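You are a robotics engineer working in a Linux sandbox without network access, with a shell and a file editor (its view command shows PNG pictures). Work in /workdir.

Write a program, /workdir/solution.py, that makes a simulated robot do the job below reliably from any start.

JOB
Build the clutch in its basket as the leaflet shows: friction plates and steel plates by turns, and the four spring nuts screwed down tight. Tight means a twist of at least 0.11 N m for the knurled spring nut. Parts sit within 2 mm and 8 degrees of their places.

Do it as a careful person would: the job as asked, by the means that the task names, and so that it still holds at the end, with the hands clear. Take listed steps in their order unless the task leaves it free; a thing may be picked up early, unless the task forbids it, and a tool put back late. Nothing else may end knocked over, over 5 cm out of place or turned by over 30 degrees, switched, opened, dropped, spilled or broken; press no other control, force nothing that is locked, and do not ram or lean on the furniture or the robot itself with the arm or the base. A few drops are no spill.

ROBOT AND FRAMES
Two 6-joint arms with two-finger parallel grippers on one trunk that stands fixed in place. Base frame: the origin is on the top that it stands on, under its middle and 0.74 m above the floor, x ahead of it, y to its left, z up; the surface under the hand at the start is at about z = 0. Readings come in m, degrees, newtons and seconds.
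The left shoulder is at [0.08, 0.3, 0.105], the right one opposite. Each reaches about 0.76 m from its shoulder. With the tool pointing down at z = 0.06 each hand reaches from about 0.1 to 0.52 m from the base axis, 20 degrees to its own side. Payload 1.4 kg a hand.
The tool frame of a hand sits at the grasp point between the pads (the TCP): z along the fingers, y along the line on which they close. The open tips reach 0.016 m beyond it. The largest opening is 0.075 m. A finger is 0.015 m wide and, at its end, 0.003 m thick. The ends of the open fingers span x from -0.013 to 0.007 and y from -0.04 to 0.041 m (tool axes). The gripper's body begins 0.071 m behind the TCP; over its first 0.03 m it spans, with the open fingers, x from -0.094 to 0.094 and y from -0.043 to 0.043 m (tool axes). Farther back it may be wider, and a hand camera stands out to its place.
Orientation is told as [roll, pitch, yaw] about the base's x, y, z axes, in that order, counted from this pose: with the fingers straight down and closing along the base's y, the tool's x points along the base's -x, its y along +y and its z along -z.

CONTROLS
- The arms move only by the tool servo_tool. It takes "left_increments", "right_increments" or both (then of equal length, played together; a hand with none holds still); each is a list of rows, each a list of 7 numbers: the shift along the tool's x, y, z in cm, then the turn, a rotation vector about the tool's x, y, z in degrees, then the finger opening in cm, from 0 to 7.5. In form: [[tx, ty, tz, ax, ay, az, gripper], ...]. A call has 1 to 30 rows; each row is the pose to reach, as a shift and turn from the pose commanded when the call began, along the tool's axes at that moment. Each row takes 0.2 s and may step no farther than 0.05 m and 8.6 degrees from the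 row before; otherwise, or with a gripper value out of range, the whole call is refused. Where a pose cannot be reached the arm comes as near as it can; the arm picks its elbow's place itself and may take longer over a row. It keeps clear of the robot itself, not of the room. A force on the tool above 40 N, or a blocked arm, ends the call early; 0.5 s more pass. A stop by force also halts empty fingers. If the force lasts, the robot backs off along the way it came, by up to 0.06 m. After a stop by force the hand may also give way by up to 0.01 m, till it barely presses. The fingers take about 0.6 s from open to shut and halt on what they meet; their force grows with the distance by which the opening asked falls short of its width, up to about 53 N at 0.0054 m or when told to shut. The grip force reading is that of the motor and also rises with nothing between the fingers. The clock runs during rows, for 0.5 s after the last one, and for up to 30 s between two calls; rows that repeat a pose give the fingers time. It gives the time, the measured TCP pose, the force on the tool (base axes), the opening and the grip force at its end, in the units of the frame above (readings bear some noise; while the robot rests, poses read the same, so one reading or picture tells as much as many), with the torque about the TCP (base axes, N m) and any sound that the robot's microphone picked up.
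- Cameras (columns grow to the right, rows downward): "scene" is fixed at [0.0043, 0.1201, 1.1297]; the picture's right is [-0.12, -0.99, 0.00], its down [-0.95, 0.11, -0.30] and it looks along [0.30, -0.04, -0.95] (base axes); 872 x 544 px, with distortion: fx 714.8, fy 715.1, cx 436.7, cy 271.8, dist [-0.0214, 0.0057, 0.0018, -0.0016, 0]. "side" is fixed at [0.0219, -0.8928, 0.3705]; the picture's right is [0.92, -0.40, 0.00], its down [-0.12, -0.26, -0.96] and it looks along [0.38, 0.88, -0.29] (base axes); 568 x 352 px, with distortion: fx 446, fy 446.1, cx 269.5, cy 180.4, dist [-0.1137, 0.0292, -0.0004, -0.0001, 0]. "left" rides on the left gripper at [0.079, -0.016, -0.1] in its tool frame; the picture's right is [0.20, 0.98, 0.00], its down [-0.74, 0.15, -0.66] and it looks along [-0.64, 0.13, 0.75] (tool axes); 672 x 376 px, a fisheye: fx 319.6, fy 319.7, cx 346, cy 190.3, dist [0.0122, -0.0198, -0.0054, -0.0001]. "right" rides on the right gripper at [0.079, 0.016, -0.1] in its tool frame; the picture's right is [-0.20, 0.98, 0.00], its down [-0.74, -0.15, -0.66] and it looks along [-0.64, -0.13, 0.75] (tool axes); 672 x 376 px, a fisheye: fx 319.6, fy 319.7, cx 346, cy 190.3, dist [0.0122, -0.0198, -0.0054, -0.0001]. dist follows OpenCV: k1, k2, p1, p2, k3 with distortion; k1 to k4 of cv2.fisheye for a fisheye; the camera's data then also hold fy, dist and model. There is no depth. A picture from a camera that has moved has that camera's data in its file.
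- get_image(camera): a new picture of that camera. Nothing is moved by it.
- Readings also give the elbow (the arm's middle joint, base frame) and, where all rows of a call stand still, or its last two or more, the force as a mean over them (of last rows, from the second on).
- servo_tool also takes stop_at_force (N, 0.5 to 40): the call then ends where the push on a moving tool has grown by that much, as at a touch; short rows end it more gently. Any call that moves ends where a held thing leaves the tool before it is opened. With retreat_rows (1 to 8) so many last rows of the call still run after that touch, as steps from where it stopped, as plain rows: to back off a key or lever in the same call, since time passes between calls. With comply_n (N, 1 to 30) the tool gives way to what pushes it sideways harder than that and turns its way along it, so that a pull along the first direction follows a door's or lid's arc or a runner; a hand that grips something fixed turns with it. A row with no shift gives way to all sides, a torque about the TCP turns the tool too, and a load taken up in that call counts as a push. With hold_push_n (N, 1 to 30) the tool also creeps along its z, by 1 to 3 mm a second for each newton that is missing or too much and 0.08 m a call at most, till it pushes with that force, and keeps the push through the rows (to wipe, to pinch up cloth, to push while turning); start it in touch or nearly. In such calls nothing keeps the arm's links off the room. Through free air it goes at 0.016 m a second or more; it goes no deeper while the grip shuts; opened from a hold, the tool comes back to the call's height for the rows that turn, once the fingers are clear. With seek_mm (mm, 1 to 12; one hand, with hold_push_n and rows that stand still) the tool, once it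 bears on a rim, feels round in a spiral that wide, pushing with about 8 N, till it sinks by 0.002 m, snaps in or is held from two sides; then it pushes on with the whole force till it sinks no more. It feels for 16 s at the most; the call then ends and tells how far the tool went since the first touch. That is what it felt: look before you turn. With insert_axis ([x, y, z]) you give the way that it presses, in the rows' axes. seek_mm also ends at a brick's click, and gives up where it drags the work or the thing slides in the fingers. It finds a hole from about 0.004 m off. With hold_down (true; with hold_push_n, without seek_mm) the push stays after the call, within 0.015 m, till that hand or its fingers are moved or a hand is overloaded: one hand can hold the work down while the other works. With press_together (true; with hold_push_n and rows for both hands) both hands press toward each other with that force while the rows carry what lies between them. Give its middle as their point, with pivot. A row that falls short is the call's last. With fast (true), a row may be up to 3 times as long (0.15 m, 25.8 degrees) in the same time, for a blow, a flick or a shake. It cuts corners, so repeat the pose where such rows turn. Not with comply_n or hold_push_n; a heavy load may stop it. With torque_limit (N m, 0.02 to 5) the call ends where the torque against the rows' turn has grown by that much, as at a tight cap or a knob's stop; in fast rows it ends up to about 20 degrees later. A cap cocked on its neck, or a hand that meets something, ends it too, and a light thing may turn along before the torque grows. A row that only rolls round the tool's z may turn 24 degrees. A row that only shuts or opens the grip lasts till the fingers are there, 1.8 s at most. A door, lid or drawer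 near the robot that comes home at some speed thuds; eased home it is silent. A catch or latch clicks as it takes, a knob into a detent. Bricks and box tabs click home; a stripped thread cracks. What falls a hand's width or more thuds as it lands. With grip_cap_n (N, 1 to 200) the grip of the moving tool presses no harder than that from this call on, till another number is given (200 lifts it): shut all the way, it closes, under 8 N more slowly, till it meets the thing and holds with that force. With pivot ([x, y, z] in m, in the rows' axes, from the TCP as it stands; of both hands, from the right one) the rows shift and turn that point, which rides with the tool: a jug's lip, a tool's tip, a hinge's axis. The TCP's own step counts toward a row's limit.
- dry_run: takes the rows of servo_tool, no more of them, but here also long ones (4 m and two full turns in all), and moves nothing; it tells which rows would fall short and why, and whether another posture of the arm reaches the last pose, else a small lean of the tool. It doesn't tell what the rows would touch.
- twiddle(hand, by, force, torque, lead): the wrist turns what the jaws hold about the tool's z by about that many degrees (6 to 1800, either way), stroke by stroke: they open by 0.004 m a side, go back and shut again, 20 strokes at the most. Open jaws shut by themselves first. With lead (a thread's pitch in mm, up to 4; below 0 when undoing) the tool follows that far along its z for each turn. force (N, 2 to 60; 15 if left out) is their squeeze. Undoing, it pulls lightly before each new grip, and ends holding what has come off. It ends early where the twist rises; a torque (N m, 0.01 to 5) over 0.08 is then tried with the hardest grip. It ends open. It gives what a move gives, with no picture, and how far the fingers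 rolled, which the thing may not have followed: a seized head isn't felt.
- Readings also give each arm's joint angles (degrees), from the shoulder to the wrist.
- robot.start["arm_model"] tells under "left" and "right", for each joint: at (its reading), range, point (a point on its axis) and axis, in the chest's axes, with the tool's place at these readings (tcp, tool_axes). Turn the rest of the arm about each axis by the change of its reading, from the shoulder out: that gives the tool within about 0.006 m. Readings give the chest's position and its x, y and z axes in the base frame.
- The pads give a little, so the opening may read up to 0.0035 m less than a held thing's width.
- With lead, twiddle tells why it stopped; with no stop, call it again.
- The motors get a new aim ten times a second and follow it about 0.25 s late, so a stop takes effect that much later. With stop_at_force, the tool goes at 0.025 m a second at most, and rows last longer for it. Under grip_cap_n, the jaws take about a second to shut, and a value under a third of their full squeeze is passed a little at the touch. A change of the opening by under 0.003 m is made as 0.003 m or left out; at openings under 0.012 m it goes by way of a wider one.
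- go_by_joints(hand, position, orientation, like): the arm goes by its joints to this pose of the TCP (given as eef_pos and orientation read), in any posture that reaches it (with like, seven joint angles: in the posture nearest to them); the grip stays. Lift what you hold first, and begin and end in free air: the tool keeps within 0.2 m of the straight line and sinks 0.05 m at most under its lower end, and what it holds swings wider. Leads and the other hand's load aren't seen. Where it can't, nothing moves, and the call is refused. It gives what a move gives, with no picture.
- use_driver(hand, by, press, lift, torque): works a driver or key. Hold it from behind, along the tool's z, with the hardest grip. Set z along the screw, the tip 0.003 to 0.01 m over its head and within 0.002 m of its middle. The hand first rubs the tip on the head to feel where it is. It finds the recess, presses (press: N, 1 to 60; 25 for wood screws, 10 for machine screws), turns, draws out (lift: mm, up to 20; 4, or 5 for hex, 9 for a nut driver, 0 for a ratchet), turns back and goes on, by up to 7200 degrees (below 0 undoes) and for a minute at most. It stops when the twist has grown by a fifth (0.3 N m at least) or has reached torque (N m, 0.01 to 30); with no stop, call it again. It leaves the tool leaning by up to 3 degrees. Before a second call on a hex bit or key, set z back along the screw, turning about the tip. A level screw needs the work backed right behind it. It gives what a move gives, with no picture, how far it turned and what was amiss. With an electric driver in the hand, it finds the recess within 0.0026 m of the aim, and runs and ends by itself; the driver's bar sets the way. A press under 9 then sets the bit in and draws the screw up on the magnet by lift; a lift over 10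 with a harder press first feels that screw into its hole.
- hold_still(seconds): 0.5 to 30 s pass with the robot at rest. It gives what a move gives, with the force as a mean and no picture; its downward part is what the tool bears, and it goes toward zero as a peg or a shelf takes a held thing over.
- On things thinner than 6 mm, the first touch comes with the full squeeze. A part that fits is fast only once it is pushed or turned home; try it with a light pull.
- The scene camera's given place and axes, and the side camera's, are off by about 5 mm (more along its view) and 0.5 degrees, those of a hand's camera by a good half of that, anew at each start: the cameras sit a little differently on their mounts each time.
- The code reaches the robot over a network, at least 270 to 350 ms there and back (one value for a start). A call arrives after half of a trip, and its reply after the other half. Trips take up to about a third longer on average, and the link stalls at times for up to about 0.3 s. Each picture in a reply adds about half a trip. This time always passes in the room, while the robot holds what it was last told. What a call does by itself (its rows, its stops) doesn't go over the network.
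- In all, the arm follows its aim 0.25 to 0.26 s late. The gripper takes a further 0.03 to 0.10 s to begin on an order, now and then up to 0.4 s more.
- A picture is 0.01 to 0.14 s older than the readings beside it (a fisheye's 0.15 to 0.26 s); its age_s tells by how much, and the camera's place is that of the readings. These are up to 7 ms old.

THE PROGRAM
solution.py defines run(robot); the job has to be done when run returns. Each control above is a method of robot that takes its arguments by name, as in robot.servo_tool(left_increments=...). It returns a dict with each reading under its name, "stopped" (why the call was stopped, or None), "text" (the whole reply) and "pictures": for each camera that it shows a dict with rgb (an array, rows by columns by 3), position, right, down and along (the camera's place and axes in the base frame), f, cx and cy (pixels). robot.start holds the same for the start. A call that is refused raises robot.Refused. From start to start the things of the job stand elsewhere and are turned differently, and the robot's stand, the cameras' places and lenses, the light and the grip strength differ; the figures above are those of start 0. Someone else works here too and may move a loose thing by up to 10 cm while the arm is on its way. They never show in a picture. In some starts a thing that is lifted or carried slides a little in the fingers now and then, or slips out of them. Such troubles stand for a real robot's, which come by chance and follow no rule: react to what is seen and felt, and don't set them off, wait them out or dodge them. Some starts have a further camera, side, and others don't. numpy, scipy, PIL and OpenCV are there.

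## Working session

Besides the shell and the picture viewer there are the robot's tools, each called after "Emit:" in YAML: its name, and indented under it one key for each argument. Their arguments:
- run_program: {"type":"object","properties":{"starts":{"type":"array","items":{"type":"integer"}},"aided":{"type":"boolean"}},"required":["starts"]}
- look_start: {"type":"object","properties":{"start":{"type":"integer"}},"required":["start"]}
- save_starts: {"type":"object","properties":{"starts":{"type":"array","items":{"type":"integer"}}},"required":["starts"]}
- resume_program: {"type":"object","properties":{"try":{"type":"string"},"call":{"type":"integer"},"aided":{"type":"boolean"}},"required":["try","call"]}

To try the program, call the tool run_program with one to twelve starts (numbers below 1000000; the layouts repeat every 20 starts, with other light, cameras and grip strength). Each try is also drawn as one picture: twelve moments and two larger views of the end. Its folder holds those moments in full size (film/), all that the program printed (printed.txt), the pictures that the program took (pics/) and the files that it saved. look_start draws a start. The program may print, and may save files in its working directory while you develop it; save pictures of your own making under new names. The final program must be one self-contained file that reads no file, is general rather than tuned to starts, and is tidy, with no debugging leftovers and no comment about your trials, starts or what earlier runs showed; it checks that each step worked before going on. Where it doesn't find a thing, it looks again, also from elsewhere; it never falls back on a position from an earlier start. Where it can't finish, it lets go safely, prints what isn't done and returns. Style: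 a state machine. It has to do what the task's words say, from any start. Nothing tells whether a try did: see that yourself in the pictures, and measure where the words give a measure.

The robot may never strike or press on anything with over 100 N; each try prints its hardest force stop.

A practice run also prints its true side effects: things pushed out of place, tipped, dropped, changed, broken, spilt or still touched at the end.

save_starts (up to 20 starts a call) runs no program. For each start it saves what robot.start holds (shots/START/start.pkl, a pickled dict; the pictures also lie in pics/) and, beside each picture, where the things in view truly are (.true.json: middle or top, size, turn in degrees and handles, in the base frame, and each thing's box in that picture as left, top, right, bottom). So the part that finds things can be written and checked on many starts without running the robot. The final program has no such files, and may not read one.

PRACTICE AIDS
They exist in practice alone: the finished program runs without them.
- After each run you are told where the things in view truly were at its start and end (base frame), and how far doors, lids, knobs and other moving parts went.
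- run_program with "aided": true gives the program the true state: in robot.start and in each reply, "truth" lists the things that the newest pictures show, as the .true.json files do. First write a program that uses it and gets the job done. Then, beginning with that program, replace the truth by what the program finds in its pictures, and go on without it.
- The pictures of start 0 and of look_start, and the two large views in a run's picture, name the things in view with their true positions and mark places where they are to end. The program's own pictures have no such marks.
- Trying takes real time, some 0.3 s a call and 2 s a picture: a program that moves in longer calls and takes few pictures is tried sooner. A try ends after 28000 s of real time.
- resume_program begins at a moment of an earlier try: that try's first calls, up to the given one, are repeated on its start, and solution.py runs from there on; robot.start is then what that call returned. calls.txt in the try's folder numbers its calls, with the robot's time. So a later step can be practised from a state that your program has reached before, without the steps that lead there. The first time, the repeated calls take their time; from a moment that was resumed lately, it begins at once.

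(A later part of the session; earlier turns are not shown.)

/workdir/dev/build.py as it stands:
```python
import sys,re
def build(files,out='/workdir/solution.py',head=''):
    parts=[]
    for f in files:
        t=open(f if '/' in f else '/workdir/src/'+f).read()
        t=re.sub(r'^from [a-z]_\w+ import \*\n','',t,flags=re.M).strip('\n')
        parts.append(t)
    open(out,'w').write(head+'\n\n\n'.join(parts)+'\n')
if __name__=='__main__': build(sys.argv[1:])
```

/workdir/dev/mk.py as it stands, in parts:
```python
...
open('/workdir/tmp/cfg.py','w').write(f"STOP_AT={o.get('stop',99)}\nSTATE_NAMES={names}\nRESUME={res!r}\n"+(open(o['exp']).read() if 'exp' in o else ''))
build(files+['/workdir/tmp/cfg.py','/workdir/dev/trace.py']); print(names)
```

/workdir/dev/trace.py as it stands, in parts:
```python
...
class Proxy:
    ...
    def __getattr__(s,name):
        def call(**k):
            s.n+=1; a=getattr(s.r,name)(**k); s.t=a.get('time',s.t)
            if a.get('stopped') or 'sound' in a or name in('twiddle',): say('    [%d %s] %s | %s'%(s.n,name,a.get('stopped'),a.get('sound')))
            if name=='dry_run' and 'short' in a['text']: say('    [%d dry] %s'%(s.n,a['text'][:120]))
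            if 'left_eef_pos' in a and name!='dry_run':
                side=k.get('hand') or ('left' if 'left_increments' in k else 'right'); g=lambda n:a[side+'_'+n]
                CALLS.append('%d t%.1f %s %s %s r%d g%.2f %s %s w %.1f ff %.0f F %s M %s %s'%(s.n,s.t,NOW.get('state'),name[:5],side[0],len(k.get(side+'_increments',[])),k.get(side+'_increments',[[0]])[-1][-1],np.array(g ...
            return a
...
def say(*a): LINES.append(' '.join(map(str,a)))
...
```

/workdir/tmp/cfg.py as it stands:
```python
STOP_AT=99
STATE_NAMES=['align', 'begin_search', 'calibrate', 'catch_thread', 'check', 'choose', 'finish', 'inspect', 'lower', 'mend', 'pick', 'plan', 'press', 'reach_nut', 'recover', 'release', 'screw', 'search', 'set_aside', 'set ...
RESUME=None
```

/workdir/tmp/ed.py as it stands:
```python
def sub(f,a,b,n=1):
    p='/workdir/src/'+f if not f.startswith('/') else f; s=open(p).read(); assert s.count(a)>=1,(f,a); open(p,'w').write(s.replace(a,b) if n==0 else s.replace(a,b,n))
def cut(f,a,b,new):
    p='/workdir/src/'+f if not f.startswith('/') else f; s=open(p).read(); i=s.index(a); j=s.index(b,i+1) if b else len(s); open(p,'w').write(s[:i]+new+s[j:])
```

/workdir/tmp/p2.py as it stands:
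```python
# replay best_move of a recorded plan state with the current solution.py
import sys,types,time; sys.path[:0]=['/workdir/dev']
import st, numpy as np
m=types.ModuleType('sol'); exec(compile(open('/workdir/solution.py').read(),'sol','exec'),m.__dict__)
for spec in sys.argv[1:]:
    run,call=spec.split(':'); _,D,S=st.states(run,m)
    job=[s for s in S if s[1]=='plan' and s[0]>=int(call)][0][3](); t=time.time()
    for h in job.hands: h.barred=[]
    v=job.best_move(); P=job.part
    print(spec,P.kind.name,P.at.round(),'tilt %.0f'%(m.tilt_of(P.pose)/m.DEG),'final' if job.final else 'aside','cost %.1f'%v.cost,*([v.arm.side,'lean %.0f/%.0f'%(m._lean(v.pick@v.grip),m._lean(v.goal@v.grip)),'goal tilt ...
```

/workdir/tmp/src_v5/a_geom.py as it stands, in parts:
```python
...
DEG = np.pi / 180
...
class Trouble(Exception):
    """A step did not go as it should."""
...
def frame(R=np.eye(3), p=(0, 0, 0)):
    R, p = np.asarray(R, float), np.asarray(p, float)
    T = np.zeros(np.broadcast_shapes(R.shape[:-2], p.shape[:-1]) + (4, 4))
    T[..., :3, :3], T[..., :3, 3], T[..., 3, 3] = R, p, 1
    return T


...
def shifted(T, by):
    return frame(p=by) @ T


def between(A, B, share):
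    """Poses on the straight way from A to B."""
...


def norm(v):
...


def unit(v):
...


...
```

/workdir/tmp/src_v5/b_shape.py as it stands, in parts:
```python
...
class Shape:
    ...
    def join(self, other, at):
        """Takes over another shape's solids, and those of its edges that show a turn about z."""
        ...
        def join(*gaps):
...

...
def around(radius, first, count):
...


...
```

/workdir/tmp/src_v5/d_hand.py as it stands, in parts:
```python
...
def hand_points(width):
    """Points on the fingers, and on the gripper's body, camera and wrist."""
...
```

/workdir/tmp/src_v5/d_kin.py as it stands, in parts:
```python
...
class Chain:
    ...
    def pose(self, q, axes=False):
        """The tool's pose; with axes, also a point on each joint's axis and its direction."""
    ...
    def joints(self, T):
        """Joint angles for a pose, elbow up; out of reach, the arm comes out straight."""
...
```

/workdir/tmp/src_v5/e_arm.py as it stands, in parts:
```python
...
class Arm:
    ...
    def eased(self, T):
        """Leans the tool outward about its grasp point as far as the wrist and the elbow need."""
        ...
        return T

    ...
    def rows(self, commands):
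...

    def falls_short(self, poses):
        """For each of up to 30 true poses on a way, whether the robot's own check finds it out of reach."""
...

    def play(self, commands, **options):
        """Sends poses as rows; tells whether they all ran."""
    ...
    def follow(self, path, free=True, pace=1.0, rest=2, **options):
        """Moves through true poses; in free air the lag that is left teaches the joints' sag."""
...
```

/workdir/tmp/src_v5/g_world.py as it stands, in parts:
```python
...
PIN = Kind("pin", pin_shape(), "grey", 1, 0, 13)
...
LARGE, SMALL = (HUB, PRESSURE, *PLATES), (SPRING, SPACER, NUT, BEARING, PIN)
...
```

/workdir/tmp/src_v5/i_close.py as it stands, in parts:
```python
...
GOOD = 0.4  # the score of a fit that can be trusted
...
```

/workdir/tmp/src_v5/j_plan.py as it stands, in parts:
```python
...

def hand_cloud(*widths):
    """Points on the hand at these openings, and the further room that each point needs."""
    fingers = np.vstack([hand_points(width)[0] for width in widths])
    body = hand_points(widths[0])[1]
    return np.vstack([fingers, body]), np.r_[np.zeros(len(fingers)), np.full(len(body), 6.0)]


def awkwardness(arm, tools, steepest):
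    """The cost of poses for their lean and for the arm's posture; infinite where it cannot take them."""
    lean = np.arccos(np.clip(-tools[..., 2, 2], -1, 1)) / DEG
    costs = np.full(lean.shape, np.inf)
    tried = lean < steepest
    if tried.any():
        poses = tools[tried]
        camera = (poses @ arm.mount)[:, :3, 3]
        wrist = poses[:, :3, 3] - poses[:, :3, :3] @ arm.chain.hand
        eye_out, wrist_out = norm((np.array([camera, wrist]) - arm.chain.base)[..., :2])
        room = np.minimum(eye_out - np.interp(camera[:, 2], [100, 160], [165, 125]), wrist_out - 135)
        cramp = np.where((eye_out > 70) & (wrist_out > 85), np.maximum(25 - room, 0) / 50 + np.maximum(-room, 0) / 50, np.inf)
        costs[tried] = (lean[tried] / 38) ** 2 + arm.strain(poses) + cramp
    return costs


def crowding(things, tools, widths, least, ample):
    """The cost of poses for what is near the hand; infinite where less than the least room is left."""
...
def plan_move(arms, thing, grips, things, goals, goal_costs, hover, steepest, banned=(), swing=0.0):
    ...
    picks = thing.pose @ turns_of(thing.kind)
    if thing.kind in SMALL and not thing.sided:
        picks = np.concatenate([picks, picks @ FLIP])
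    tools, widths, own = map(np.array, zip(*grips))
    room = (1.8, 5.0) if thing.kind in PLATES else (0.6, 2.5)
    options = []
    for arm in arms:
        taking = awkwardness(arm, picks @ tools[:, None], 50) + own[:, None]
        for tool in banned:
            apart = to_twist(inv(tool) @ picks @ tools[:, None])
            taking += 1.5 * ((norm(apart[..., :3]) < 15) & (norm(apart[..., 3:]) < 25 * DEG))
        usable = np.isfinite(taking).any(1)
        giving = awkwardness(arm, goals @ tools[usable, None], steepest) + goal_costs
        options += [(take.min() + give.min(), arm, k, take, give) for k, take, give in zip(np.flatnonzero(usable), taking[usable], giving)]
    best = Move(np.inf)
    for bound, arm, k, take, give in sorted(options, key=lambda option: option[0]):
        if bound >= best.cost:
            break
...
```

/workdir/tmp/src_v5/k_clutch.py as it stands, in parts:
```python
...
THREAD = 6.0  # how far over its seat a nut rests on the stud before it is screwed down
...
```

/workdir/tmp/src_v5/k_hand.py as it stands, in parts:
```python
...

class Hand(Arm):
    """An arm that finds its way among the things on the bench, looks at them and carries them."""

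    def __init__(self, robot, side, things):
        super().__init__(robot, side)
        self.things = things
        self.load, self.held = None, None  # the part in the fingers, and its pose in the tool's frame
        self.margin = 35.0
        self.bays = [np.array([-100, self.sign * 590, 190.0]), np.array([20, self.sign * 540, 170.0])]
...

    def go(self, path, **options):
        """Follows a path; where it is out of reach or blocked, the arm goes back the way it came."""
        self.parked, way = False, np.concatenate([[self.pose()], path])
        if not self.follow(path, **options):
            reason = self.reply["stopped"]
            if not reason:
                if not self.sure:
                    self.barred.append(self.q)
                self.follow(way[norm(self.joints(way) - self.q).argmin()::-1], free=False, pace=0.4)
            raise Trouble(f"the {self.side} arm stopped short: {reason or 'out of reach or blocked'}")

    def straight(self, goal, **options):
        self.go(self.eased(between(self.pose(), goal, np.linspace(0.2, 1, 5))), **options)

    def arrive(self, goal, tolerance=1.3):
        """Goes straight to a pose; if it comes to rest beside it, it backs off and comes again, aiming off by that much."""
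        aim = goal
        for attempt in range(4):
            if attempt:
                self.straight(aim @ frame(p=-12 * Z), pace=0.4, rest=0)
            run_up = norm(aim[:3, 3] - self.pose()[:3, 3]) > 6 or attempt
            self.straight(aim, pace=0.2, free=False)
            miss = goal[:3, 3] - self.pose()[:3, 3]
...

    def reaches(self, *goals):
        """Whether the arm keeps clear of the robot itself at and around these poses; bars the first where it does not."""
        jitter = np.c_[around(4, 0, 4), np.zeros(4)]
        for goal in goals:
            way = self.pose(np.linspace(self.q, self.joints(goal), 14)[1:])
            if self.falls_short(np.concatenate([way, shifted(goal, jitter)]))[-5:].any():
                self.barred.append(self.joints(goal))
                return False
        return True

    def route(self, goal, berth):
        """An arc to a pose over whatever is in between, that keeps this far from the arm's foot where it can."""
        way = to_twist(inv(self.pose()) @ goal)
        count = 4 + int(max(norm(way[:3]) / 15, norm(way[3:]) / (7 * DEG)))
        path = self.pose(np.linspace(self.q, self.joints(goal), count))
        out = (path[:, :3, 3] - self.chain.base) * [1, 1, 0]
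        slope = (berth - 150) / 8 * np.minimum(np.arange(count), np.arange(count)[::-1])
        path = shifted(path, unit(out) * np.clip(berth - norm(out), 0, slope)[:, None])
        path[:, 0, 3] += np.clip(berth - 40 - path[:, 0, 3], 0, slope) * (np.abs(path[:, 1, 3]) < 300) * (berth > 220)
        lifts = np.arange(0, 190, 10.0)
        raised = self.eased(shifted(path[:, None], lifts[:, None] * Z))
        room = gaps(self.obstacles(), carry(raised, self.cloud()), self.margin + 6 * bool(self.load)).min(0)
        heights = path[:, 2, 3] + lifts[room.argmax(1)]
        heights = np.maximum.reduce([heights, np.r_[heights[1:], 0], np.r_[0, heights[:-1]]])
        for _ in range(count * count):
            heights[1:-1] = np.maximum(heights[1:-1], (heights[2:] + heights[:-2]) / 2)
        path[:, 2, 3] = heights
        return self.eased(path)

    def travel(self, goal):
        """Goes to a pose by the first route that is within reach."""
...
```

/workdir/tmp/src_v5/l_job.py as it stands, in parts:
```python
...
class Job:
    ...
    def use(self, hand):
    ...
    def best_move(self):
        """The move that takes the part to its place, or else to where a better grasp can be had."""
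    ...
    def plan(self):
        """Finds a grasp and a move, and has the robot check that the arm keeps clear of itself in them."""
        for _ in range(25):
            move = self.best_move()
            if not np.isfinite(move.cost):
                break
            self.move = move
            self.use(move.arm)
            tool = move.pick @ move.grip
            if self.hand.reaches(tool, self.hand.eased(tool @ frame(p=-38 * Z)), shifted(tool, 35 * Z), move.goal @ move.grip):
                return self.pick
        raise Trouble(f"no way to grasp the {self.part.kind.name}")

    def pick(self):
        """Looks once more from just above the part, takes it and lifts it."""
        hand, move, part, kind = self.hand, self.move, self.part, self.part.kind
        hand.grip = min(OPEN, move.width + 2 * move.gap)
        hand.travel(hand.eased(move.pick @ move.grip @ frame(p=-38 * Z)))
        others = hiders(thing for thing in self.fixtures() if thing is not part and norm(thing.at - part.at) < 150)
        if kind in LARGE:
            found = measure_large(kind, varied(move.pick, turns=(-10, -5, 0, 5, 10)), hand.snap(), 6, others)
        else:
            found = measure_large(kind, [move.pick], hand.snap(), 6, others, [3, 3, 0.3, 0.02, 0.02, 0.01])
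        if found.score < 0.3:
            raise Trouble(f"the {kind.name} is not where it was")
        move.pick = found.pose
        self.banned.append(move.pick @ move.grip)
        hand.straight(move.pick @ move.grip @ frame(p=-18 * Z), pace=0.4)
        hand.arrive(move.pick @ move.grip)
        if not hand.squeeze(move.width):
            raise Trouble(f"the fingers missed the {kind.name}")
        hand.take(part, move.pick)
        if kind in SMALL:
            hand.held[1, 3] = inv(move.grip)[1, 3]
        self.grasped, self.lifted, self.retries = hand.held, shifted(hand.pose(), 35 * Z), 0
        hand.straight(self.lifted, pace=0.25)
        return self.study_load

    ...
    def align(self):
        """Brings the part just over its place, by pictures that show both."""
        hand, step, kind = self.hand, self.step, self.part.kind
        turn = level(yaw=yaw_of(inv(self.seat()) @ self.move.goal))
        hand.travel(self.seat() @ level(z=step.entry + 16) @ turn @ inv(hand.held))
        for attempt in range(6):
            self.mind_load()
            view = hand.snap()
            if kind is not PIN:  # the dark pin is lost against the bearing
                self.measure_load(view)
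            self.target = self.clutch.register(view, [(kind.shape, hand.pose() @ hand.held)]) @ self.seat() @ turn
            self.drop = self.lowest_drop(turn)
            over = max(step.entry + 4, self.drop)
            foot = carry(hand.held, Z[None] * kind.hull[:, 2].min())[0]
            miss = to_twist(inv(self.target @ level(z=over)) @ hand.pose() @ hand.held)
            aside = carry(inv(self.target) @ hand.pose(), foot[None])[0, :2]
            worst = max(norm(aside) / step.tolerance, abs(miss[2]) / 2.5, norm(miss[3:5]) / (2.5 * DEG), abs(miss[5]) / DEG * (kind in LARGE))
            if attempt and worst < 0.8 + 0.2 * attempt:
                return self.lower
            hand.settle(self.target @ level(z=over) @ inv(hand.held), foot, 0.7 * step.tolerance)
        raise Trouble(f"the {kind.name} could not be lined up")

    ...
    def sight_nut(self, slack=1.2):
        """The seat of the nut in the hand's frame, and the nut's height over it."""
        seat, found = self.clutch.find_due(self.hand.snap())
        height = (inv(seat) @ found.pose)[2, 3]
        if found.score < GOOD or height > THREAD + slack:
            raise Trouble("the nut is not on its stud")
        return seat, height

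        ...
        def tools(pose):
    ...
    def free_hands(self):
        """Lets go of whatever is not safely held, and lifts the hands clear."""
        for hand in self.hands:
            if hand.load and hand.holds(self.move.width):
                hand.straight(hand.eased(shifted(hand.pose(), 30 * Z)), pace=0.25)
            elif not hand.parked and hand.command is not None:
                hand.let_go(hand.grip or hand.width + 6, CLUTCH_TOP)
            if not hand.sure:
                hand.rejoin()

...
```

```bash
cd /workdir; f(){ grep -E "^($2) " runs/035_start$1/moves.txt | sed 's/ q \[.*//' | cut -c1-190; echo; }; f 113 '88[0-5]'; f 35 '80[0-4]'; f 53 '11[0-5]'
```

```text
880 t1670.9 pick servo r r20 g2.80 [158.3 139.2  56.8] [0.4, 5.7, 160.0] w 27.9 ff 0 F [0.4, -0.2, 1.3] M [-0.02, 0.01, -0.02]  LAG [-1.8 -0.1 -3.3]
882 t1673.6 pick servo r r7 g2.80 [163.2 138.1  42. ] [0.9, 6.8, 159.9] w 27.9 ff 0 F [-0.8, -0.6, 1.6] M [-0.04, 0.02, -0.01]  LAG [ 0.2 -1.  -6.9]
883 t1675.6 pick servo r r9 g2.80 [163.2 137.9  27.5] [0.9, 6.8, 159.8] w 27.9 ff 0 F [-0.1, -0.8, 0.9] M [-0.04, 0.01, -0.01]  LAG [  2.1  -1.6 -11.9]
884 t1676.6 pick servo r r7 g2.80 [163.3 137.8  27.4] [0.9, 6.8, 159.8] w 27.9 ff 0 F [0.1, 0.4, 1.8] M [-0.03, 0.02, -0.01]  LAG [-2.4  2.1 18.9]
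885 t1678.6 recover servo r r6 g2.80 [163.3 137.7  27.3] [1.0, 6.8, 159.8] w 27.9 ff 0 F [-1.2, -0.7, 1.0] M [-0.07, 0.03, -0.04]  LAG [0.  0.1 0.1]

801 t1574.4 pick servo r r7 g2.80 [ 73.5 152.4  42.3] [0.9, -18.4, 88.0] w 28.5 ff 0 F [0.2, -3.9, -0.2] M [-0.04, 0.01, 0.02]  LAG [ 0.   2.1 -4.8]
802 t1576.2 pick servo r r9 g2.80 [ 74.4 154.4  29.2] [1.1, -18.0, 87.7] w 28.5 ff 0 F [0.1, -1.6, 1.9] M [-0.01, -0.03, -0.02]  LAG [ -0.7   2.8 -12.9]
803 t1578.5 pick servo r r7 g2.80 [ 73.2 151.8  31.9] [0.7, -17.2, 88.1] w 28.5 ff 0 F [0.2, 0.4, -1.9] M [0.05, -0.01, -0.01]  LAG [ 0.5  1.8 13.9]
804 t1580.5 recover servo r r6 g2.80 [ 73.2 151.9  32.1] [0.7, -17.3, 88.1] w 28.5 ff 0 F [1.0, 0.2, -1.8] M [0.03, 0.03, -0.04]  LAG [ 0.5  1.7 13.7]

110 t195.8 pick servo l r7 g4.40 [470.5 120.1  41. ] [15.4, 5.8, -64.4] w 43.9 ff 0 F [0.9, -1.0, 0.9] M [-0.02, 0.07, -0.01]  LAG [ 0.2  3.7 -6.5]
111 t198.4 pick servo l r9 g4.40 [471.  120.3  38.1] [14.9, 5.8, -65.0] w 43.9 ff 0 F [0.9, -3.2, 7.5] M [-0.57, 0.07, -0.11]  LAG [  3.5   7.6 -21.8]
112 t200.1 pick servo l r4 g4.40 [471.3 120.4  38.5] [14.9, 5.8, -65.1] w 44.3 ff 0 F [0.5, -3.6, 5.4] M [-0.34, 0.03, -0.03]  LAG [  3.8   7.4 -12.5]
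113 t202.8 pick servo l r9 g4.40 [472.  120.3  37.3] [14.7, 5.5, -65.7] w 44.3 ff 0 F [-6.4, 0.3, 7.2] M [-0.54, -0.08, -0.19]  LAG [  4.9  10.2 -23.4]
114 t204.4 pick servo l r4 g4.40 [471.5 121.   37.5] [14.3, 5.6, -65.4] w 44.3 ff 0 F [-6.5, 1.9, 3.3] M [-0.38, -0.04, -0.22]  LAG [  7.3   7.9 -12. ]
115 t207.1 pick servo l r9 g4.40 [472.3 121.1  36.5] [14.2, 5.5, -65.9] w 44.3 ff 1 F [-0.9, -3.6, 9.6] M [-0.68, 0.05, -0.22]  LAG [  6.6  11.9 -25. ]
```

```bash
cd /workdir; python3 - <<'EOF'
import sys; sys.path.insert(0,'tmp')
from ed import *
sub('/workdir/dev/trace.py',"            if name=='dry_run' and 'short'","            if name=='servo_tool' and 'out of reach' in a['text']: say('    [%d short] %s'%(s.n,' '.join(l for l in a['text'].split('\\n') if 'reach' in l)[:300]))\n            if name=='dry_run' and 'short'")
EOF
cat > tmp/e.py <<'EOF'
def experiment(job):
    try: job.pick()
    except Trouble as e: print(e)
    h=job.hand; print(h.reply['text'][:900]); print(h.q/DEG, h.chain.low/DEG,h.chain.high/DEG)
    T=job.move.pick@job.move.grip; print(T, h.joints(T)/DEG)
    for d in ([0,0,0],[0,0,-5],[0,0,5],[0,0,10],[5,0,0],[0,-5,0]):
        print(d,job.robot.dry_run(**h.rows(h.chain.pose(h.joints(shifted(T,[d]))+h.sag)))['text'][:200])
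EOF
python3 dev/mk.py resume=035_start113:877 state=pick exp=tmp/e.py | head -1
```

```text
resume at (877, 'pick', 15)
```

Emit:
resume_program:
  try: "035_start113"
  call: 877

```text
start 113: the program ran to its end; ended at 1683 s after 15 calls; force stops 0; side effects: none; picture: runs/036_start113/film.png
truly, at the start (base frame, m): clutch basket middle [0.324, 0.012, 0.035], turned -91.0 degrees; hub spacer middle [0.476, 0.125, 0.012], turned -148.0 degrees; clutch hub middle [0.47, 0.01, 0.032], turned -90.0 degrees; friction plate middle [0.295, 0.404, 0.019], turned -93.0 degrees; steel plate middle [0.249, -0.218, 0.018], turned -88.0 degrees; friction plate middle [0.287, 0.26, 0.019], turned -93.0 degrees; steel plate middle [0.253, -0.362, 0.018], turned -88.0 degrees; friction plate middle [0.439, 0.396, 0.019], turned -93.0 degrees; steel plate middle [0.393, -0.214, 0.018], turned -88.0 degrees; friction plate middle [0.431, 0.253, 0.019], turned -93.0 degrees; red pressure plate middle [0.397, -0.358, 0.029], turned -88.0 degrees; lifter bearing middle [0.172, -0.124, 0.012], turned 113.0 degrees; lifter pin middle [0.496, -0.075, 0.013], turned 129.0 degrees; clutch spring middle [0.172, 0.134, 0.011], turned -158.0 degrees; clutch spring middle [0.21, 0.05, 0.011], turned -81.0 degrees; clutch spring middle [0.331, 0.16, 0.02], turned -93.0 degrees
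truly, at the end (base frame, m): clutch basket middle [0.324, 0.012, 0.035], turned -91.0 degrees; hub spacer middle [0.324, 0.011, 0.036], turned -7.0 degrees; clutch hub middle [0.324, 0.012, 0.072], turned -90.0 degrees; friction plate middle [0.323, 0.011, 0.046], turned -90.0 degrees; steel plate middle [0.324, 0.012, 0.048], turned 180.0 degrees; friction plate middle [0.323, 0.011, 0.051], turned -90.0 degrees; steel plate middle [0.324, 0.012, 0.059], turned -1.0 degrees; friction plate middle [0.324, 0.011, 0.061], turned -91.0 degrees; steel plate middle [0.324, 0.011, 0.053], turned -1.0 degrees; friction plate middle [0.324, 0.012, 0.056], turned -90.0 degrees; red pressure plate middle [0.324, 0.011, 0.075], turned 0.0 degrees; lifter bearing middle [0.324, 0.011, 0.087], turned -33.0 degrees; lifter pin middle [0.323, 0.011, 0.093], turned 19.0 degrees; clutch spring middle [0.172, 0.134, 0.011], turned -158.0 degrees; clutch spring middle [0.303, -0.009, 0.082], turned -34.0 degrees; clutch spring middle [0.304, 0.032, 0.082], turned 0.0 degrees
the right arm stopped short: out of reach or blocked
time: 1680.8
left_eef_pos: [-0.1081, 0.5807, 0.1931]
left_orientation: [0.9, -10.9, 123.7]
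left_wrist_force: [0.6, 0.9, 0.5]
left_torque: [0.0, -0.07, -0.04]
left_gripper_width: 0.075
left_finger_force: 0.0
left_joint angles: [-120.6, 14.2, 0.0, 71.9, 83.0, 91.5, 3.1]
left_elbow: [0.0168, 0.3731, 0.3608]
right_eef_pos: [0.1647, 0.1374, 0.0246]
right_orientation: [1.4, 6.8, 160.0]
right_wrist_force: [-0.9, 1.5, 1.0]
right_torque: [-0.03, 0.02, -0.02]
right_gripper_width: 0.0279
right_finger_force: 0.1
right_joint angles: [84.3, 48.6, 0.0, 60.1, 74.5, 96.3, -75.4]
right_elbow: [0.0818, -0.083, 0.2801]
right hand out of reach, approached as far as the arm can: row 1 (row 1: the arm would meet the robot's body; short by 0.004 m and 1.0 degrees)
right joints allow a turn about the tool's z of: [200.0, -40.0]
chest position: [0.0, -0.0001, 0.105]
chest axes: [[1.0, 0.0, 0.0], [0.0, 1.0, 0.0], 
[ 84.3 -41.5  46.3  88.2  -6.2  75.5] [-148.  -178.   -11.8  -74.2  -88.  -118. ] [173.   28.  161.2 101.8  88.  118. ]
[[  0.9  -0.4   0.2 173.3]
 [ -0.4  -0.9  -0.1 134. ]
 [  0.2   0.   -1.   20.2]
 [  0.    0.    0.    1. ]] [ 84.2 -41.1  46.4  87.9  -6.3  75.4]
[0, 0, 0] every row is in reach
[0, 0, -5] right hand would fall short: row 1 (row 1: the arm would meet the robot's body; short by 0.007 m and 0.0 degrees; no clear posture reaches the last pose from here; it does with the tool turned by [14.
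[0, 0, 5] every row is in reach
[0, 0, 10] every row is in reach
[5, 0, 0] right hand would fall short: row 1 (row 1: the arm would meet the robot's body; short by 0.004 m and 0.0 degrees; no clear posture reaches the last pose from here; it does with the tool turned by [14.
[0, -5, 0] right hand would fall short: row 1 (row 1: the arm would meet the robot's body; short by 0.004 m and 0.0 degrees; no clear posture reaches the last pose from here; it does with the tool turned by [14.
t 1681 cpu 2
```

```bash
cd /workdir/tmp; cat > e1.py <<'EOF'
from ed import *
H='k_hand.py'; J='l_job.py'
cut(H,'    def go(self, path','    def straight','''    def go(self, path, **options):
        """Follows a path; where it is out of reach or blocked, the arm goes back the way it came."""
        self.parked, way = False, np.concatenate([[self.pose()], path])
        if not self.follow(path, **options):
            reason = self.reply["stopped"]
            if not reason and norm((path[-1] - self.pose())[:3, 3]) < 3 < norm((path[-1] - way[0])[:3, 3]):
                return
            if not reason:
                if not self.sure:
                    self.barred.append(self.q)
                if not self.follow(way[norm(self.joints(way) - self.q).argmin()::-1], free=False, pace=0.4):
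                    self.back_out()
            raise Trouble(f"the {self.side} arm stopped short: {reason or 'out of reach or blocked'}")

    def back_out(self):
        """Leaves a spot that is too close to the robot itself, in the first direction that is clear."""
        for way in (Z, Z + X / 2, Z + X, Z / 2 + X, Z + Y, Z - Y, X):
            if not self.falls_short(shifted(self.pose(), [22 * unit(way)]))[0]:
                self.play(shifted(self.command, [22 * unit(way)] * 3))
                break

''')
cut(H,'    def reaches(self','    def route','''    def reaches(self, *goals, margin=4.0):
        """Whether the arm keeps clear of the robot itself at and around these poses; if not, it bars the first."""
        jitter = np.r_[np.c_[around(margin, 0, 4), np.zeros(4)], [0 * Z, -1.5 * margin * Z]]
        for goal in goals:
            ahead = self.eased(shifted(goal, 8 * clear_of_robot(goal) + 40 * Z))
            way = np.r_[np.linspace(self.q, self.joints(ahead), 14)[1:], np.linspace(*self.joints(np.array([ahead, goal])), 6)]
            if self.falls_short(np.concatenate([self.pose(way), shifted(goal, jitter)]))[-7:].any():
                self.barred.append(self.joints(goals[0]))
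                return False
        return True

    def above(self, tool):
        """The poses from which to come to a grasp, and to which to lift from it."""
        out = clear_of_robot(tool)
        return self.eased(shifted(tool @ frame(p=-38 * Z), out)), self.eased(shifted(tool, 35 * Z + out))

''')
sub(H,'''class Hand(Arm):''','''def clear_of_robot(tool):
    """A step forward, for a pose that is close to the arms' feet or the camera's pole."""
    return X * np.interp(tool[0, 3], [130, 200], [18, 0]) * (abs(tool[1, 3]) < 450)


class Hand(Arm):''')
cut(J,'        for _ in range(25):','    def pick(self)','''        margin = 4 / (1 + self.setbacks / 3)
        for _ in range(20):
            move = self.best_move()
            if not np.isfinite(move.cost):
                for hand in self.hands:
                    hand.barred = []
                break
            self.move, hand, tool = move, move.arm, move.pick @ move.grip
            self.use(hand)
            start, lifted = hand.above(tool)
            if hand.reaches(tool, start, between(tool, lifted, 0.4), lifted, margin=margin) and hand.reaches(move.goal @ move.grip):
                return self.pick
        raise Trouble(f"no way to grasp the {self.part.kind.name}")

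''')
sub(J,'hand.travel(hand.eased(move.pick @ move.grip @ frame(p=-38 * Z)))','hand.travel(hand.above(move.pick @ move.grip)[0])')
sub(J,'hand.held, shifted(hand.pose(), 35 * Z), 0','hand.held, hand.above(hand.pose())[1], 0')
sub(J,'hand.straight(hand.eased(shifted(hand.pose(), 30 * Z)), pace=0.25)','hand.straight(hand.above(hand.pose())[1], pace=0.25)')
P='j_plan.py'
cut(P,'def hand_cloud','def awkwardness','''def hand_cloud(*widths):
    """Points on the hand's body and on its fingers at these openings, and the further room that each point needs."""
    body = hand_points(0)[1]
    points = np.vstack([body] + [hand_points(width)[0] for width in widths])
    return points, 6.0 * (np.arange(len(points)) < len(body))


''')
sub(P,'''        for tool in banned:
''','''        grip, pick = np.nonzero(np.isfinite(taking))
        if len(grip):
            taking[grip, pick] += 2 * crowding(things, picks[pick] @ tools[grip], (), 0, 10)
        for tool in banned:
''')
EOF
python3 e1.py; cd ..; python3 dev/mk.py >/dev/null; python3 tmp/p2.py 035_start36:102 035_start31:1361 035_start31:1420 027_start43:98 027_start50:812 035_start35:780 035_start50:90
```

```text
035_start36:102 spacer [139. 239.   4.] tilt 0 final cost 3.3 left lean 15/15 goal tilt 0 gap 6 q [  -3.9 -105.5  134.3   76.2   -9.6   35.7] 7s
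035_start31:1361 nut [ 117. -205.    6.] tilt 0 final cost 2.4 left lean 30/30 goal tilt 0 gap 6 q [-71.8 -40.8  53.8  68.4 -30.3  99.7] 4s
035_start31:1420 nut [ 117. -205.    6.] tilt 0 final cost 2.3 left lean 20/20 goal tilt 0 gap 6 q [-74.6 -43.2  53.2  70.6 -19.8 106.4] 3s
027_start43:98 spacer [652. 215.   4.] tilt 0 aside cost 6.3 left lean 45/21 goal tilt 24 gap 6 q [ -0.6 -34.7  41.2  50.9 -31.2 -37.4] 1s
027_start50:812 spring [159. 255.   8.] tilt 90 aside cost 8.1 left lean 20/46 goal tilt 24 gap 6 q [-15.  -88.  121.3  77.4  -5.4   8.3] 2s
035_start35:780 spring [ 70. 163.  10.] tilt 0 final cost 0.3 left lean 0/0 goal tilt 0 gap 6 q [ -68.  -115.6  133.3   70.4   -1.3   71.1] 2s
035_start50:90 spacer [448. 165.   4.] tilt 0 final cost 1.1 left lean 0/0 goal tilt 0 gap 6 q [-23.5 -52.9  66.6  76.6  -2.7 -74.4] 5s
```

```bash
cd /workdir; grep -h -B4 "not on its stud" runs/035_start{113,103,100}/trace.txt | grep -v "basket\|^--" | cut -c1-120; echo; grep -B9 -A12 -m2 "not on its stud" runs/035_start109/trace.txt | grep -v "basket\|^--" | cut -c1-120 | head -30
```

```text
    turned 600 stops 0 sweep 150
1667 t3486 screw 
    DUE v266 nut 0.40 n84 [-0.1  0.1  3.2] [ 0.5 -0.2  0. ] twist -2.8
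  TROUBLE the nut is not on its stud
    turned 1200 stops 0 sweep 150
1151 t2416 screw 
    DUE v186 nut 0.40 n84 [-0.2  0.1  2.4] [-0.4 -0.5 -0. ] twist -2.3
  TROUBLE the nut is not on its stud
    turned 2050 stops 1 sweep 150
1102 t2232 screw 
    DUE v181 nut 0.39 n70 [ 0.3 -0.   0.2] [-0.5  0.4 -0. ] twist -1.1
  TROUBLE the nut is not on its stud

    drop 6.0
1242 t2667 catch_thread 
    DUE v201 nut 0.59 n52 [-0.  -0.   5.6] [0.1 0.2 0. ] twist 0.1
1246 t2679 release 
1248 t2683 reach_nut 
1252 t2694 screw 
    DUE v202 nut 0.39 n84 [-0.1  0.1  5. ] [ 0.4 -0.2  0. ] twist -0.4
  TROUBLE the nut is not on its stud
1253 t2694 recover 
1255 t2700 check 
    DUE v203 nut 0.44 n80 [-0.3  0.1  7.6] [ 0.3 -0.6  0. ] twist 0.2
    DUE v204 nut 0.57 n84 [-0.1 -0.   5.5] [-0.6 -0.3 -0. ] twist -0.4
1263 t2712 reach_nut 
1265 t2718 screw 
    DUE v205 nut 0.39 n84 [-0.1  0.   5.3] [0.4 0.2 0. ] twist -0.0
  TROUBLE the nut is not on its stud
1266 t2718 recover 
1268 t2724 check 
    DUE v206 nut 0.51 n80 [-0.3 -0.1  8.5] [ 0.3 -0.4  0. ] twist -0.2
    DUE v207 nut 0.52 n84 [-0.   0.   5.4] [-0.6 -0.3  0. ] twist -0.0
1276 t2736 reach_nut 
1278 t2742 screw 
    DUE v208 nut 0.38 n84 [-0.1 -0.   5.3] [0.4 0.2 0. ] twist -0.6
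  TROUBLE the nut is not on its stud
1279 t2742 recover 
```

```bash
cd /workdir; rm -f tmp/a.png; python3 dev/show.py 035_start109:202,203+035_start113:266+035_start100:181 4 1.6 tight; grep -h "DUE" runs/035*/trace.txt | awk '{k=$3; s=($4 ~ /^[0-9]/)?$4:$5; print k,s}' | python3 -c "
import sys,collections,numpy as np
D=collections.defaultdict(list)
for l in sys.stdin: k,s=l.split(); D[k].append(float(s))
for k,v in D.items(): print(k,len(v),np.sort(v)[:9],np.median(v))"
```

```text
spacer 11 [0.56 0.58 0.67 0.68 0.69 0.69 0.7  0.7  0.7 ] 0.69
hub 14 [0.43 0.44 0.49 0.49 0.5  0.5  0.52 0.52 0.53] 0.52
friction 42 [0.45 0.47 0.51 0.51 0.53 0.53 0.53 0.54 0.55] 0.61
steel 43 [0.48 0.49 0.51 0.51 0.51 0.51 0.52 0.54 0.55] 0.61
pressure 11 [0.49 0.51 0.52 0.53 0.55 0.56 0.62 0.62 0.64] 0.56
bearing 17 [0.33 0.39 0.41 0.51 0.55 0.56 0.58 0.6  0.64] 0.64
pin 14 [0.   0.35 0.44 0.46 0.47 0.51 0.51 0.52 0.52] 0.515
spring 40 [0.41 0.42 0.42 0.43 0.45 0.46 0.47 0.47 0.48] 0.57
nut 680 [0.35 0.35 0.36 0.37 0.37 0.38 0.39 0.39 0.39] 0.57
```

View /workdir/tmp/a.png

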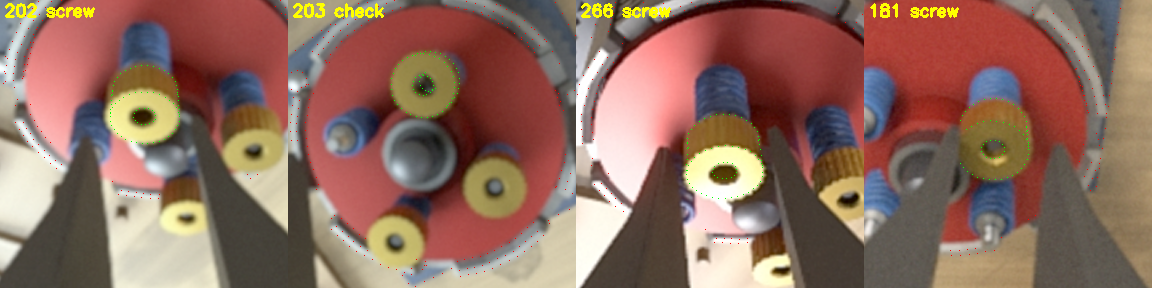

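```bash
cd /workdir; python3 - <<'EOF'
import sys; sys.path.insert(0,'tmp')
from ed import *
sub('l_job.py','if found.score < GOOD or height > THREAD + slack:','if found.score < 0.25 or height > THREAD + slack:')
EOF
grep -B16 -m1 "spring could not be lined" runs/035_start53/trace.txt | cut -c1-100 | awk 'NR%3==1'; grep -B40 -m1 "spring could not be lined" runs/035_start53/trace.txt | grep cost; grep -B3 "does not go in" runs/035_start114/trace.txt | cut -c1-100; grep -B30 "does not go in" runs/035_start114/trace.txt | grep "cost\|held"; grep -B3 "short in a turn" runs/035_start35/trace.txt | cut -c1-150
```

```text
    v120 basket 0.62 n282 d [0.1 0.6 0.4] [ 0.3 -0.2  0.1]
    v121 basket 0.64 n291 d [0.2 0.3 0.1] [ 0.2 -0.2  0.1]
    v122 basket 0.63 n283 d [0.  0.2 0.2] [ 0.2 -0.1  0.1]
    v123 basket 0.64 n293 d [-0.   0.1  0.1] [ 0.2 -0.2  0.1]
    v124 basket 0.60 n287 d [-0.3  0.1  0.1] [ 0.3 -0.2  0. ]
    v125 basket 0.63 n296 d [-0.5 -0.3 -0.1] [ 0.3 -0.2 -0. ]
    left final cost 0.1 at [212.5  48.5  10.3] tilt 0 lean 10/10 goal z 83 gap 6 held [ 0. -0. 10.] 1s
    width 24.5 held [ 6.1 -0.  14.6]
611 t1177 lower 
    sink False lag 9.4 of 5.0 calls 4
  TROUBLE the bearing does not go in
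--
    width 24.5 held [ 6.  -0.  14.5]
628 t1220 lower 
    sink False lag 9.8 of 5.0 calls 4
  TROUBLE the bearing does not go in
--
826 t1625 lower 
    sink True lag 0.0 of 5.0 calls 1
    sink False lag 20.2 of 4.0 calls 4
  TROUBLE the spring does not go in
    right final cost 2.0 at [ 437.2 -114.6   11.7] tilt 30 lean 12/20 goal z 87 gap 6 held [ 4. -0. 16.] 12s
    width 24.5 held [ 4.5 -0.  15.9]
    width 24.5 held [ 5.9 -0.  15. ]
    width 24.5 held [ 6.1 -0.  14.6]
    width 24.5 held [ 6.   0.  14.8]
    width 24.5 held [ 6.  -0.  14.5]
    left final cost 0.3 at [297.8 152.5  19.3] tilt 0 lean 0/0 goal z 83 gap 6 held [ 2. -0.  8.] 1s
    width 14.7 held [ 1.8 -0.   7.6]
    width 14.7 held [2.  0.7 8.1]
    width 14.3 held [1.8 0.4 8.6]
    DUE v232 nut 0.58 n69 [0.1 0.5 0.2] [-0.6 -0.4 -0. ] twist 4.3
    arrive 4 [-1.3  3.1 -0.3]
    [1472 servo_tool] stopped in row 10 (left hand): the held thing left the tool; the commanded pose is now the measured one | None
  TROUBLE the left arm stopped short in a turn
```

```bash
cd /workdir; grep -B40 -m1 "spring could not be lined" runs/035_start53/trace.txt | grep " spring \|held" | cut -c1-90 | awk 'NR%2==1' | head -12; grep -B22 -m1 "bearing does not go" runs/035_start114/trace.txt | grep " bearing " | cut -c1-90 | tail -3;  grep -B22 -m1 "spring does not go" runs/035_start114/trace.txt | grep " spring " | cut -c1-90 | tail -3; grep -A12 "bearing does not go" runs/035_start114/trace.txt | grep -E "^[0-9]" | tr '\n' ' '
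```

```text
768 t1660 choose spring #13
    v116 spring 0.57 at [212.5  48.5  10.7] tilt 1
    v118 spring 0.64 n96 d [ 0.3 -0.7 -0. ] [ 0.6 -0.4 -0. ]
    v119 spring 0.46 n41 d [-0.2 -0.2  0.1] [ 0.4  4.1 -0. ]
    width 14.8 held [-0.3 -0.2  9.4]
    v120 spring 0.55 n43 d [0.1 0.5 0.4] [-0.3  3.  -0. ]
    v121 spring 0.48 n42 d [0.1 0.3 0.1] [ 0.2  1.7 -0.1]
    v122 spring 0.48 n43 d [0.1 0.4 0.2] [-0.1  2.7 -0. ]
    v123 spring 0.50 n43 d [-0.   0.5  0.3] [ 0.2  1.8 -0. ]
    v124 spring 0.50 n41 d [0.1 0.  0.1] [ 0.   9.4 -0.1]
    v125 spring 0.50 n42 d [0.2 0.  0.1] [ 0.2  9.1 -0.1]
    v99 bearing 0.50 n108 d [-0.  -0.3  0.3] [-0.1 -2.  -0. ]
    v99 bearing 0.50 n108 d [-0.  -0.3  0.3] [-0.1 -2.  -0. ]
  TROUBLE the bearing does not go in
    v137 spring 0.58 n42 d [-0.2  0.2 -0.5] [-0.3 -0.9 -0. ]
    v137 spring 0.59 n42 d [-0.4  0.1 -0.8] [-0.3 -1.1 -0.1]
  TROUBLE the spring does not go in
615 t1197 recover  619 t1205 study_load  620 t1205 align  632 t1240 recover  637 t1251 study_load  638 t1251 align  
```

```bash
cd /workdir; python3 - <<'EOF'
import sys; sys.path.insert(0,'tmp')
from ed import *
sub('l_job.py','''            if kind is not PIN:  # the dark pin is lost against the bearing
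''','''            if kind in LARGE or attempt < 3 and kind is not PIN:  # the dark pin is lost against the bearing
''')
EOF
python3 dev/mk.py stop=2 >/dev/null
```

```text
(no output)
```

Emit:
run_program:
  starts: [36,116,136]

```text
start 36: the program ran to its end; ended at 375 s after 171 calls; force stops 0; side effects: none; picture: runs/037_start36/film.png
truly, at the start (base frame, m): clutch basket middle [0.265, 0.075, 0.035], turned -93.0 degrees; hub spacer middle [0.133, 0.243, 0.004], turned -18.0 degrees; clutch hub middle [0.463, 0.088, 0.032], turned -90.0 degrees; friction plate middle [0.283, 0.44, 0.019], turned -90.0 degrees; steel plate middle [0.262, -0.211, 0.018], turned -86.0 degrees; friction plate middle [0.283, 0.296, 0.019], turned -90.0 degrees; steel plate middle [0.271, -0.355, 0.018], turned -86.0 degrees; friction plate middle [0.427, 0.44, 0.019], turned -90.0 degrees; steel plate middle [0.406, -0.202, 0.018], turned -86.0 degrees; friction plate middle [0.427, 0.296, 0.019], turned -90.0 degrees; red pressure plate middle [0.388, -0.367, 0.028], turned -143.0 degrees; lifter bearing middle [0.612, -0.221, 0.006], turned -106.0 degrees; lifter pin middle [0.46, -0.09, 0.022], turned -33.0 degrees; clutch spring middle [0.057, 0.1, 0.011], turned -20.0 degrees; clutch spring middle [0.158, 0.177, 0.011], turned 81.0 degrees; clutch spring middle [0.341, 0.188, 0.02], turned 17.0 degrees
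truly, at the end (base frame, m): clutch basket middle [0.265, 0.075, 0.035], turned -93.0 degrees; hub spacer middle [0.265, 0.075, 0.036], turned -35.0 degrees; clutch hub middle [0.463, 0.088, 0.032], turned -90.0 degrees; friction plate middle [0.283, 0.44, 0.019], turned -90.0 degrees; steel plate middle [0.262, -0.211, 0.018], turned -86.0 degrees; friction plate middle [0.283, 0.296, 0.019], turned -90.0 degrees; steel plate middle [0.271, -0.355, 0.018], turned -86.0 degrees; friction plate middle [0.427, 0.44, 0.019], turned -90.0 degrees; steel plate middle [0.406, -0.202, 0.018], turned -86.0 degrees; friction plate middle [0.427, 0.296, 0.019], turned -90.0 degrees; red pressure plate middle [0.388, -0.367, 0.028], turned -143.0 degrees; lifter bearing middle [0.612, -0.221, 0.006], turned -106.0 degrees; lifter pin middle [0.46, -0.09, 0.022], turned -33.0 degrees; clutch spring middle [0.057, 0.1, 0.011], turned -20.0 degrees; clutch spring middle [0.158, 0.177, 0.011], turned 81.0 degrees; clutch spring middle [0.341, 0.188, 0.02], turned 17.0 degrees
pick: the spacer is not where it was
t 374 cpu 86

start 116: the program ran to its end; ended at 361 s after 152 calls; force stops 0; side effects: none; picture: runs/037_start116/film.png
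truly, at the start (base frame, m): clutch basket middle [0.265, 0.075, 0.035], turned -93.0 degrees; hub spacer middle [0.133, 0.243, 0.004], turned -18.0 degrees; clutch hub middle [0.463, 0.088, 0.032], turned -90.0 degrees; friction plate middle [0.283, 0.44, 0.019], turned -90.0 degrees; steel plate middle [0.262, -0.211, 0.018], turned -86.0 degrees; friction plate middle [0.283, 0.296, 0.019], turned -90.0 degrees; steel plate middle [0.271, -0.355, 0.018], turned -86.0 degrees; friction plate middle [0.427, 0.44, 0.019], turned -90.0 degrees; steel plate middle [0.406, -0.202, 0.018], turned -86.0 degrees; friction plate middle [0.427, 0.296, 0.019], turned -90.0 degrees; red pressure plate middle [0.388, -0.367, 0.028], turned -143.0 degrees; lifter bearing middle [0.612, -0.221, 0.006], turned -106.0 degrees; lifter pin middle [0.46, -0.09, 0.022], turned -33.0 degrees; clutch spring middle [0.057, 0.1, 0.011], turned -20.0 degrees; clutch spring middle [0.158, 0.177, 0.011], turned 81.0 degrees; clutch spring middle [0.341, 0.188, 0.02], turned 17.0 degrees
truly, at the end (base frame, m): clutch basket middle [0.265, 0.075, 0.035], turned -93.0 degrees; hub spacer middle [0.265, 0.075, 0.036], turned 144.0 degrees; clutch hub middle [0.463, 0.088, 0.032], turned -90.0 degrees; friction plate middle [0.283, 0.44, 0.019], turned -90.0 degrees; steel plate middle [0.262, -0.211, 0.018], turned -86.0 degrees; friction plate middle [0.283, 0.296, 0.019], turned -90.0 degrees; steel plate middle [0.271, -0.355, 0.018], turned -86.0 degrees; friction plate middle [0.427, 0.44, 0.019], turned -90.0 degrees; steel plate middle [0.406, -0.202, 0.018], turned -86.0 degrees; friction plate middle [0.427, 0.296, 0.019], turned -90.0 degrees; red pressure plate middle [0.388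, -0.367, 0.028], turned -143.0 degrees; lifter bearing middle [0.612, -0.221, 0.006], turned -106.0 degrees; lifter pin middle [0.46, -0.09, 0.022], turned -33.0 degrees; clutch spring middle [0.057, 0.1, 0.011], turned -20.0 degrees; clutch spring middle [0.158, 0.177, 0.011], turned 81.0 degrees; clutch spring middle [0.341, 0.188, 0.02], turned 17.0 degrees
t 360 cpu 95

start 136: the program ran to its end; ended at 353 s after 154 calls; force stops 0; side effects: none; picture: runs/037_start136/film.png
truly, at the start (base frame, m): clutch basket middle [0.265, 0.075, 0.035], turned -93.0 degrees; hub spacer middle [0.133, 0.243, 0.004], turned -18.0 degrees; clutch hub middle [0.463, 0.088, 0.032], turned -90.0 degrees; friction plate middle [0.283, 0.44, 0.019], turned -90.0 degrees; steel plate middle [0.262, -0.211, 0.018], turned -86.0 degrees; friction plate middle [0.283, 0.296, 0.019], turned -90.0 degrees; steel plate middle [0.271, -0.355, 0.018], turned -86.0 degrees; friction plate middle [0.427, 0.44, 0.019], turned -90.0 degrees; steel plate middle [0.406, -0.202, 0.018], turned -86.0 degrees; friction plate middle [0.427, 0.296, 0.019], turned -90.0 degrees; red pressure plate middle [0.388, -0.367, 0.028], turned -143.0 degrees; lifter bearing middle [0.612, -0.221, 0.006], turned -106.0 degrees; lifter pin middle [0.46, -0.09, 0.022], turned -33.0 degrees; clutch spring middle [0.057, 0.1, 0.011], turned -20.0 degrees; clutch spring middle [0.158, 0.177, 0.011], turned 81.0 degrees; clutch spring middle [0.341, 0.188, 0.02], turned 17.0 degrees
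truly, at the end (base frame, m): clutch basket middle [0.265, 0.075, 0.035], turned -93.0 degrees; hub spacer middle [0.265, 0.075, 0.036], turned 153.0 degrees; clutch hub middle [0.463, 0.088, 0.032], turned -90.0 degrees; friction plate middle [0.283, 0.44, 0.019], turned -90.0 degrees; steel plate middle [0.262, -0.211, 0.018], turned -86.0 degrees; friction plate middle [0.283, 0.296, 0.019], turned -90.0 degrees; steel plate middle [0.271, -0.355, 0.018], turned -86.0 degrees; friction plate middle [0.427, 0.44, 0.019], turned -90.0 degrees; steel plate middle [0.406, -0.202, 0.018], turned -86.0 degrees; friction plate middle [0.427, 0.296, 0.019], turned -90.0 degrees; red pressure plate middle [0.388, -0.367, 0.028], turned -143.0 degrees; lifter bearing middle [0.612, -0.221, 0.006], turned -106.0 degrees; lifter pin middle [0.46, -0.09, 0.022], turned -33.0 degrees; clutch spring middle [0.057, 0.1, 0.011], turned -20.0 degrees; clutch spring middle [0.158, 0.177, 0.011], turned 81.0 degrees; clutch spring middle [0.341, 0.188, 0.02], turned 17.0 degrees
t 352 cpu 98
```

```bash
cd /workdir; grep -h -A3 "cost" runs/037*/trace.txt | grep -v "^--\|pick $" | cut -c1-130; grep -c "dry\]" runs/037*/trace.txt; rm -f tmp/a.png; python3 dev/show.py 037_start36:22+037_start116:22+037_start136:22 3 1 full
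```

```text
    left final cost 4.3 at [139.4 239.4   4. ] tilt 0 lean 20/20 goal z 44 gap 6 held [-4. -0. 14.] 78s
    v22 spacer 0.68 n92 d [-2.9 -0.5  0.1] [ 0.5 -0.7  0. ]
    arrive 2 [-0.1  0.1  0.3]
    left final cost 4.9 at [137.4 241.3   4. ] tilt 0 lean 20/20 goal z 44 gap 6 held [-4. -0. 14.] 81s
    v22 spacer 0.56 n92 d [ 0.6 -1.8 -0.1] [ 0.9 -0.6 -0. ]
    arrive 2 [ 0.5 -0.2  0.1]
    left final cost 4.7 at [138.6 239.    4. ] tilt 0 lean 25/25 goal z 51 gap 6 held [-4. -0. 14.] 52s
    v22 spacer 0.03 n92 d [-4.9 -5.4  0. ] [0.  0.1 0. ]
  TROUBLE the spacer is not where it was
    left final cost 1.1 at [190.7 198.7   4. ] tilt 0 lean 0/0 goal z 37 gap 6 held [-0. -0. 13.] 14s
    v26 spacer 0.65 n100 d [ 2.8  0.8 -0.1] [0.2 0.2 0. ]
    arrive 1 [-0.1  0.8 -0.4]
runs/037_start116/trace.txt:8
runs/037_start136/trace.txt:9
runs/037_start36/trace.txt:8
```

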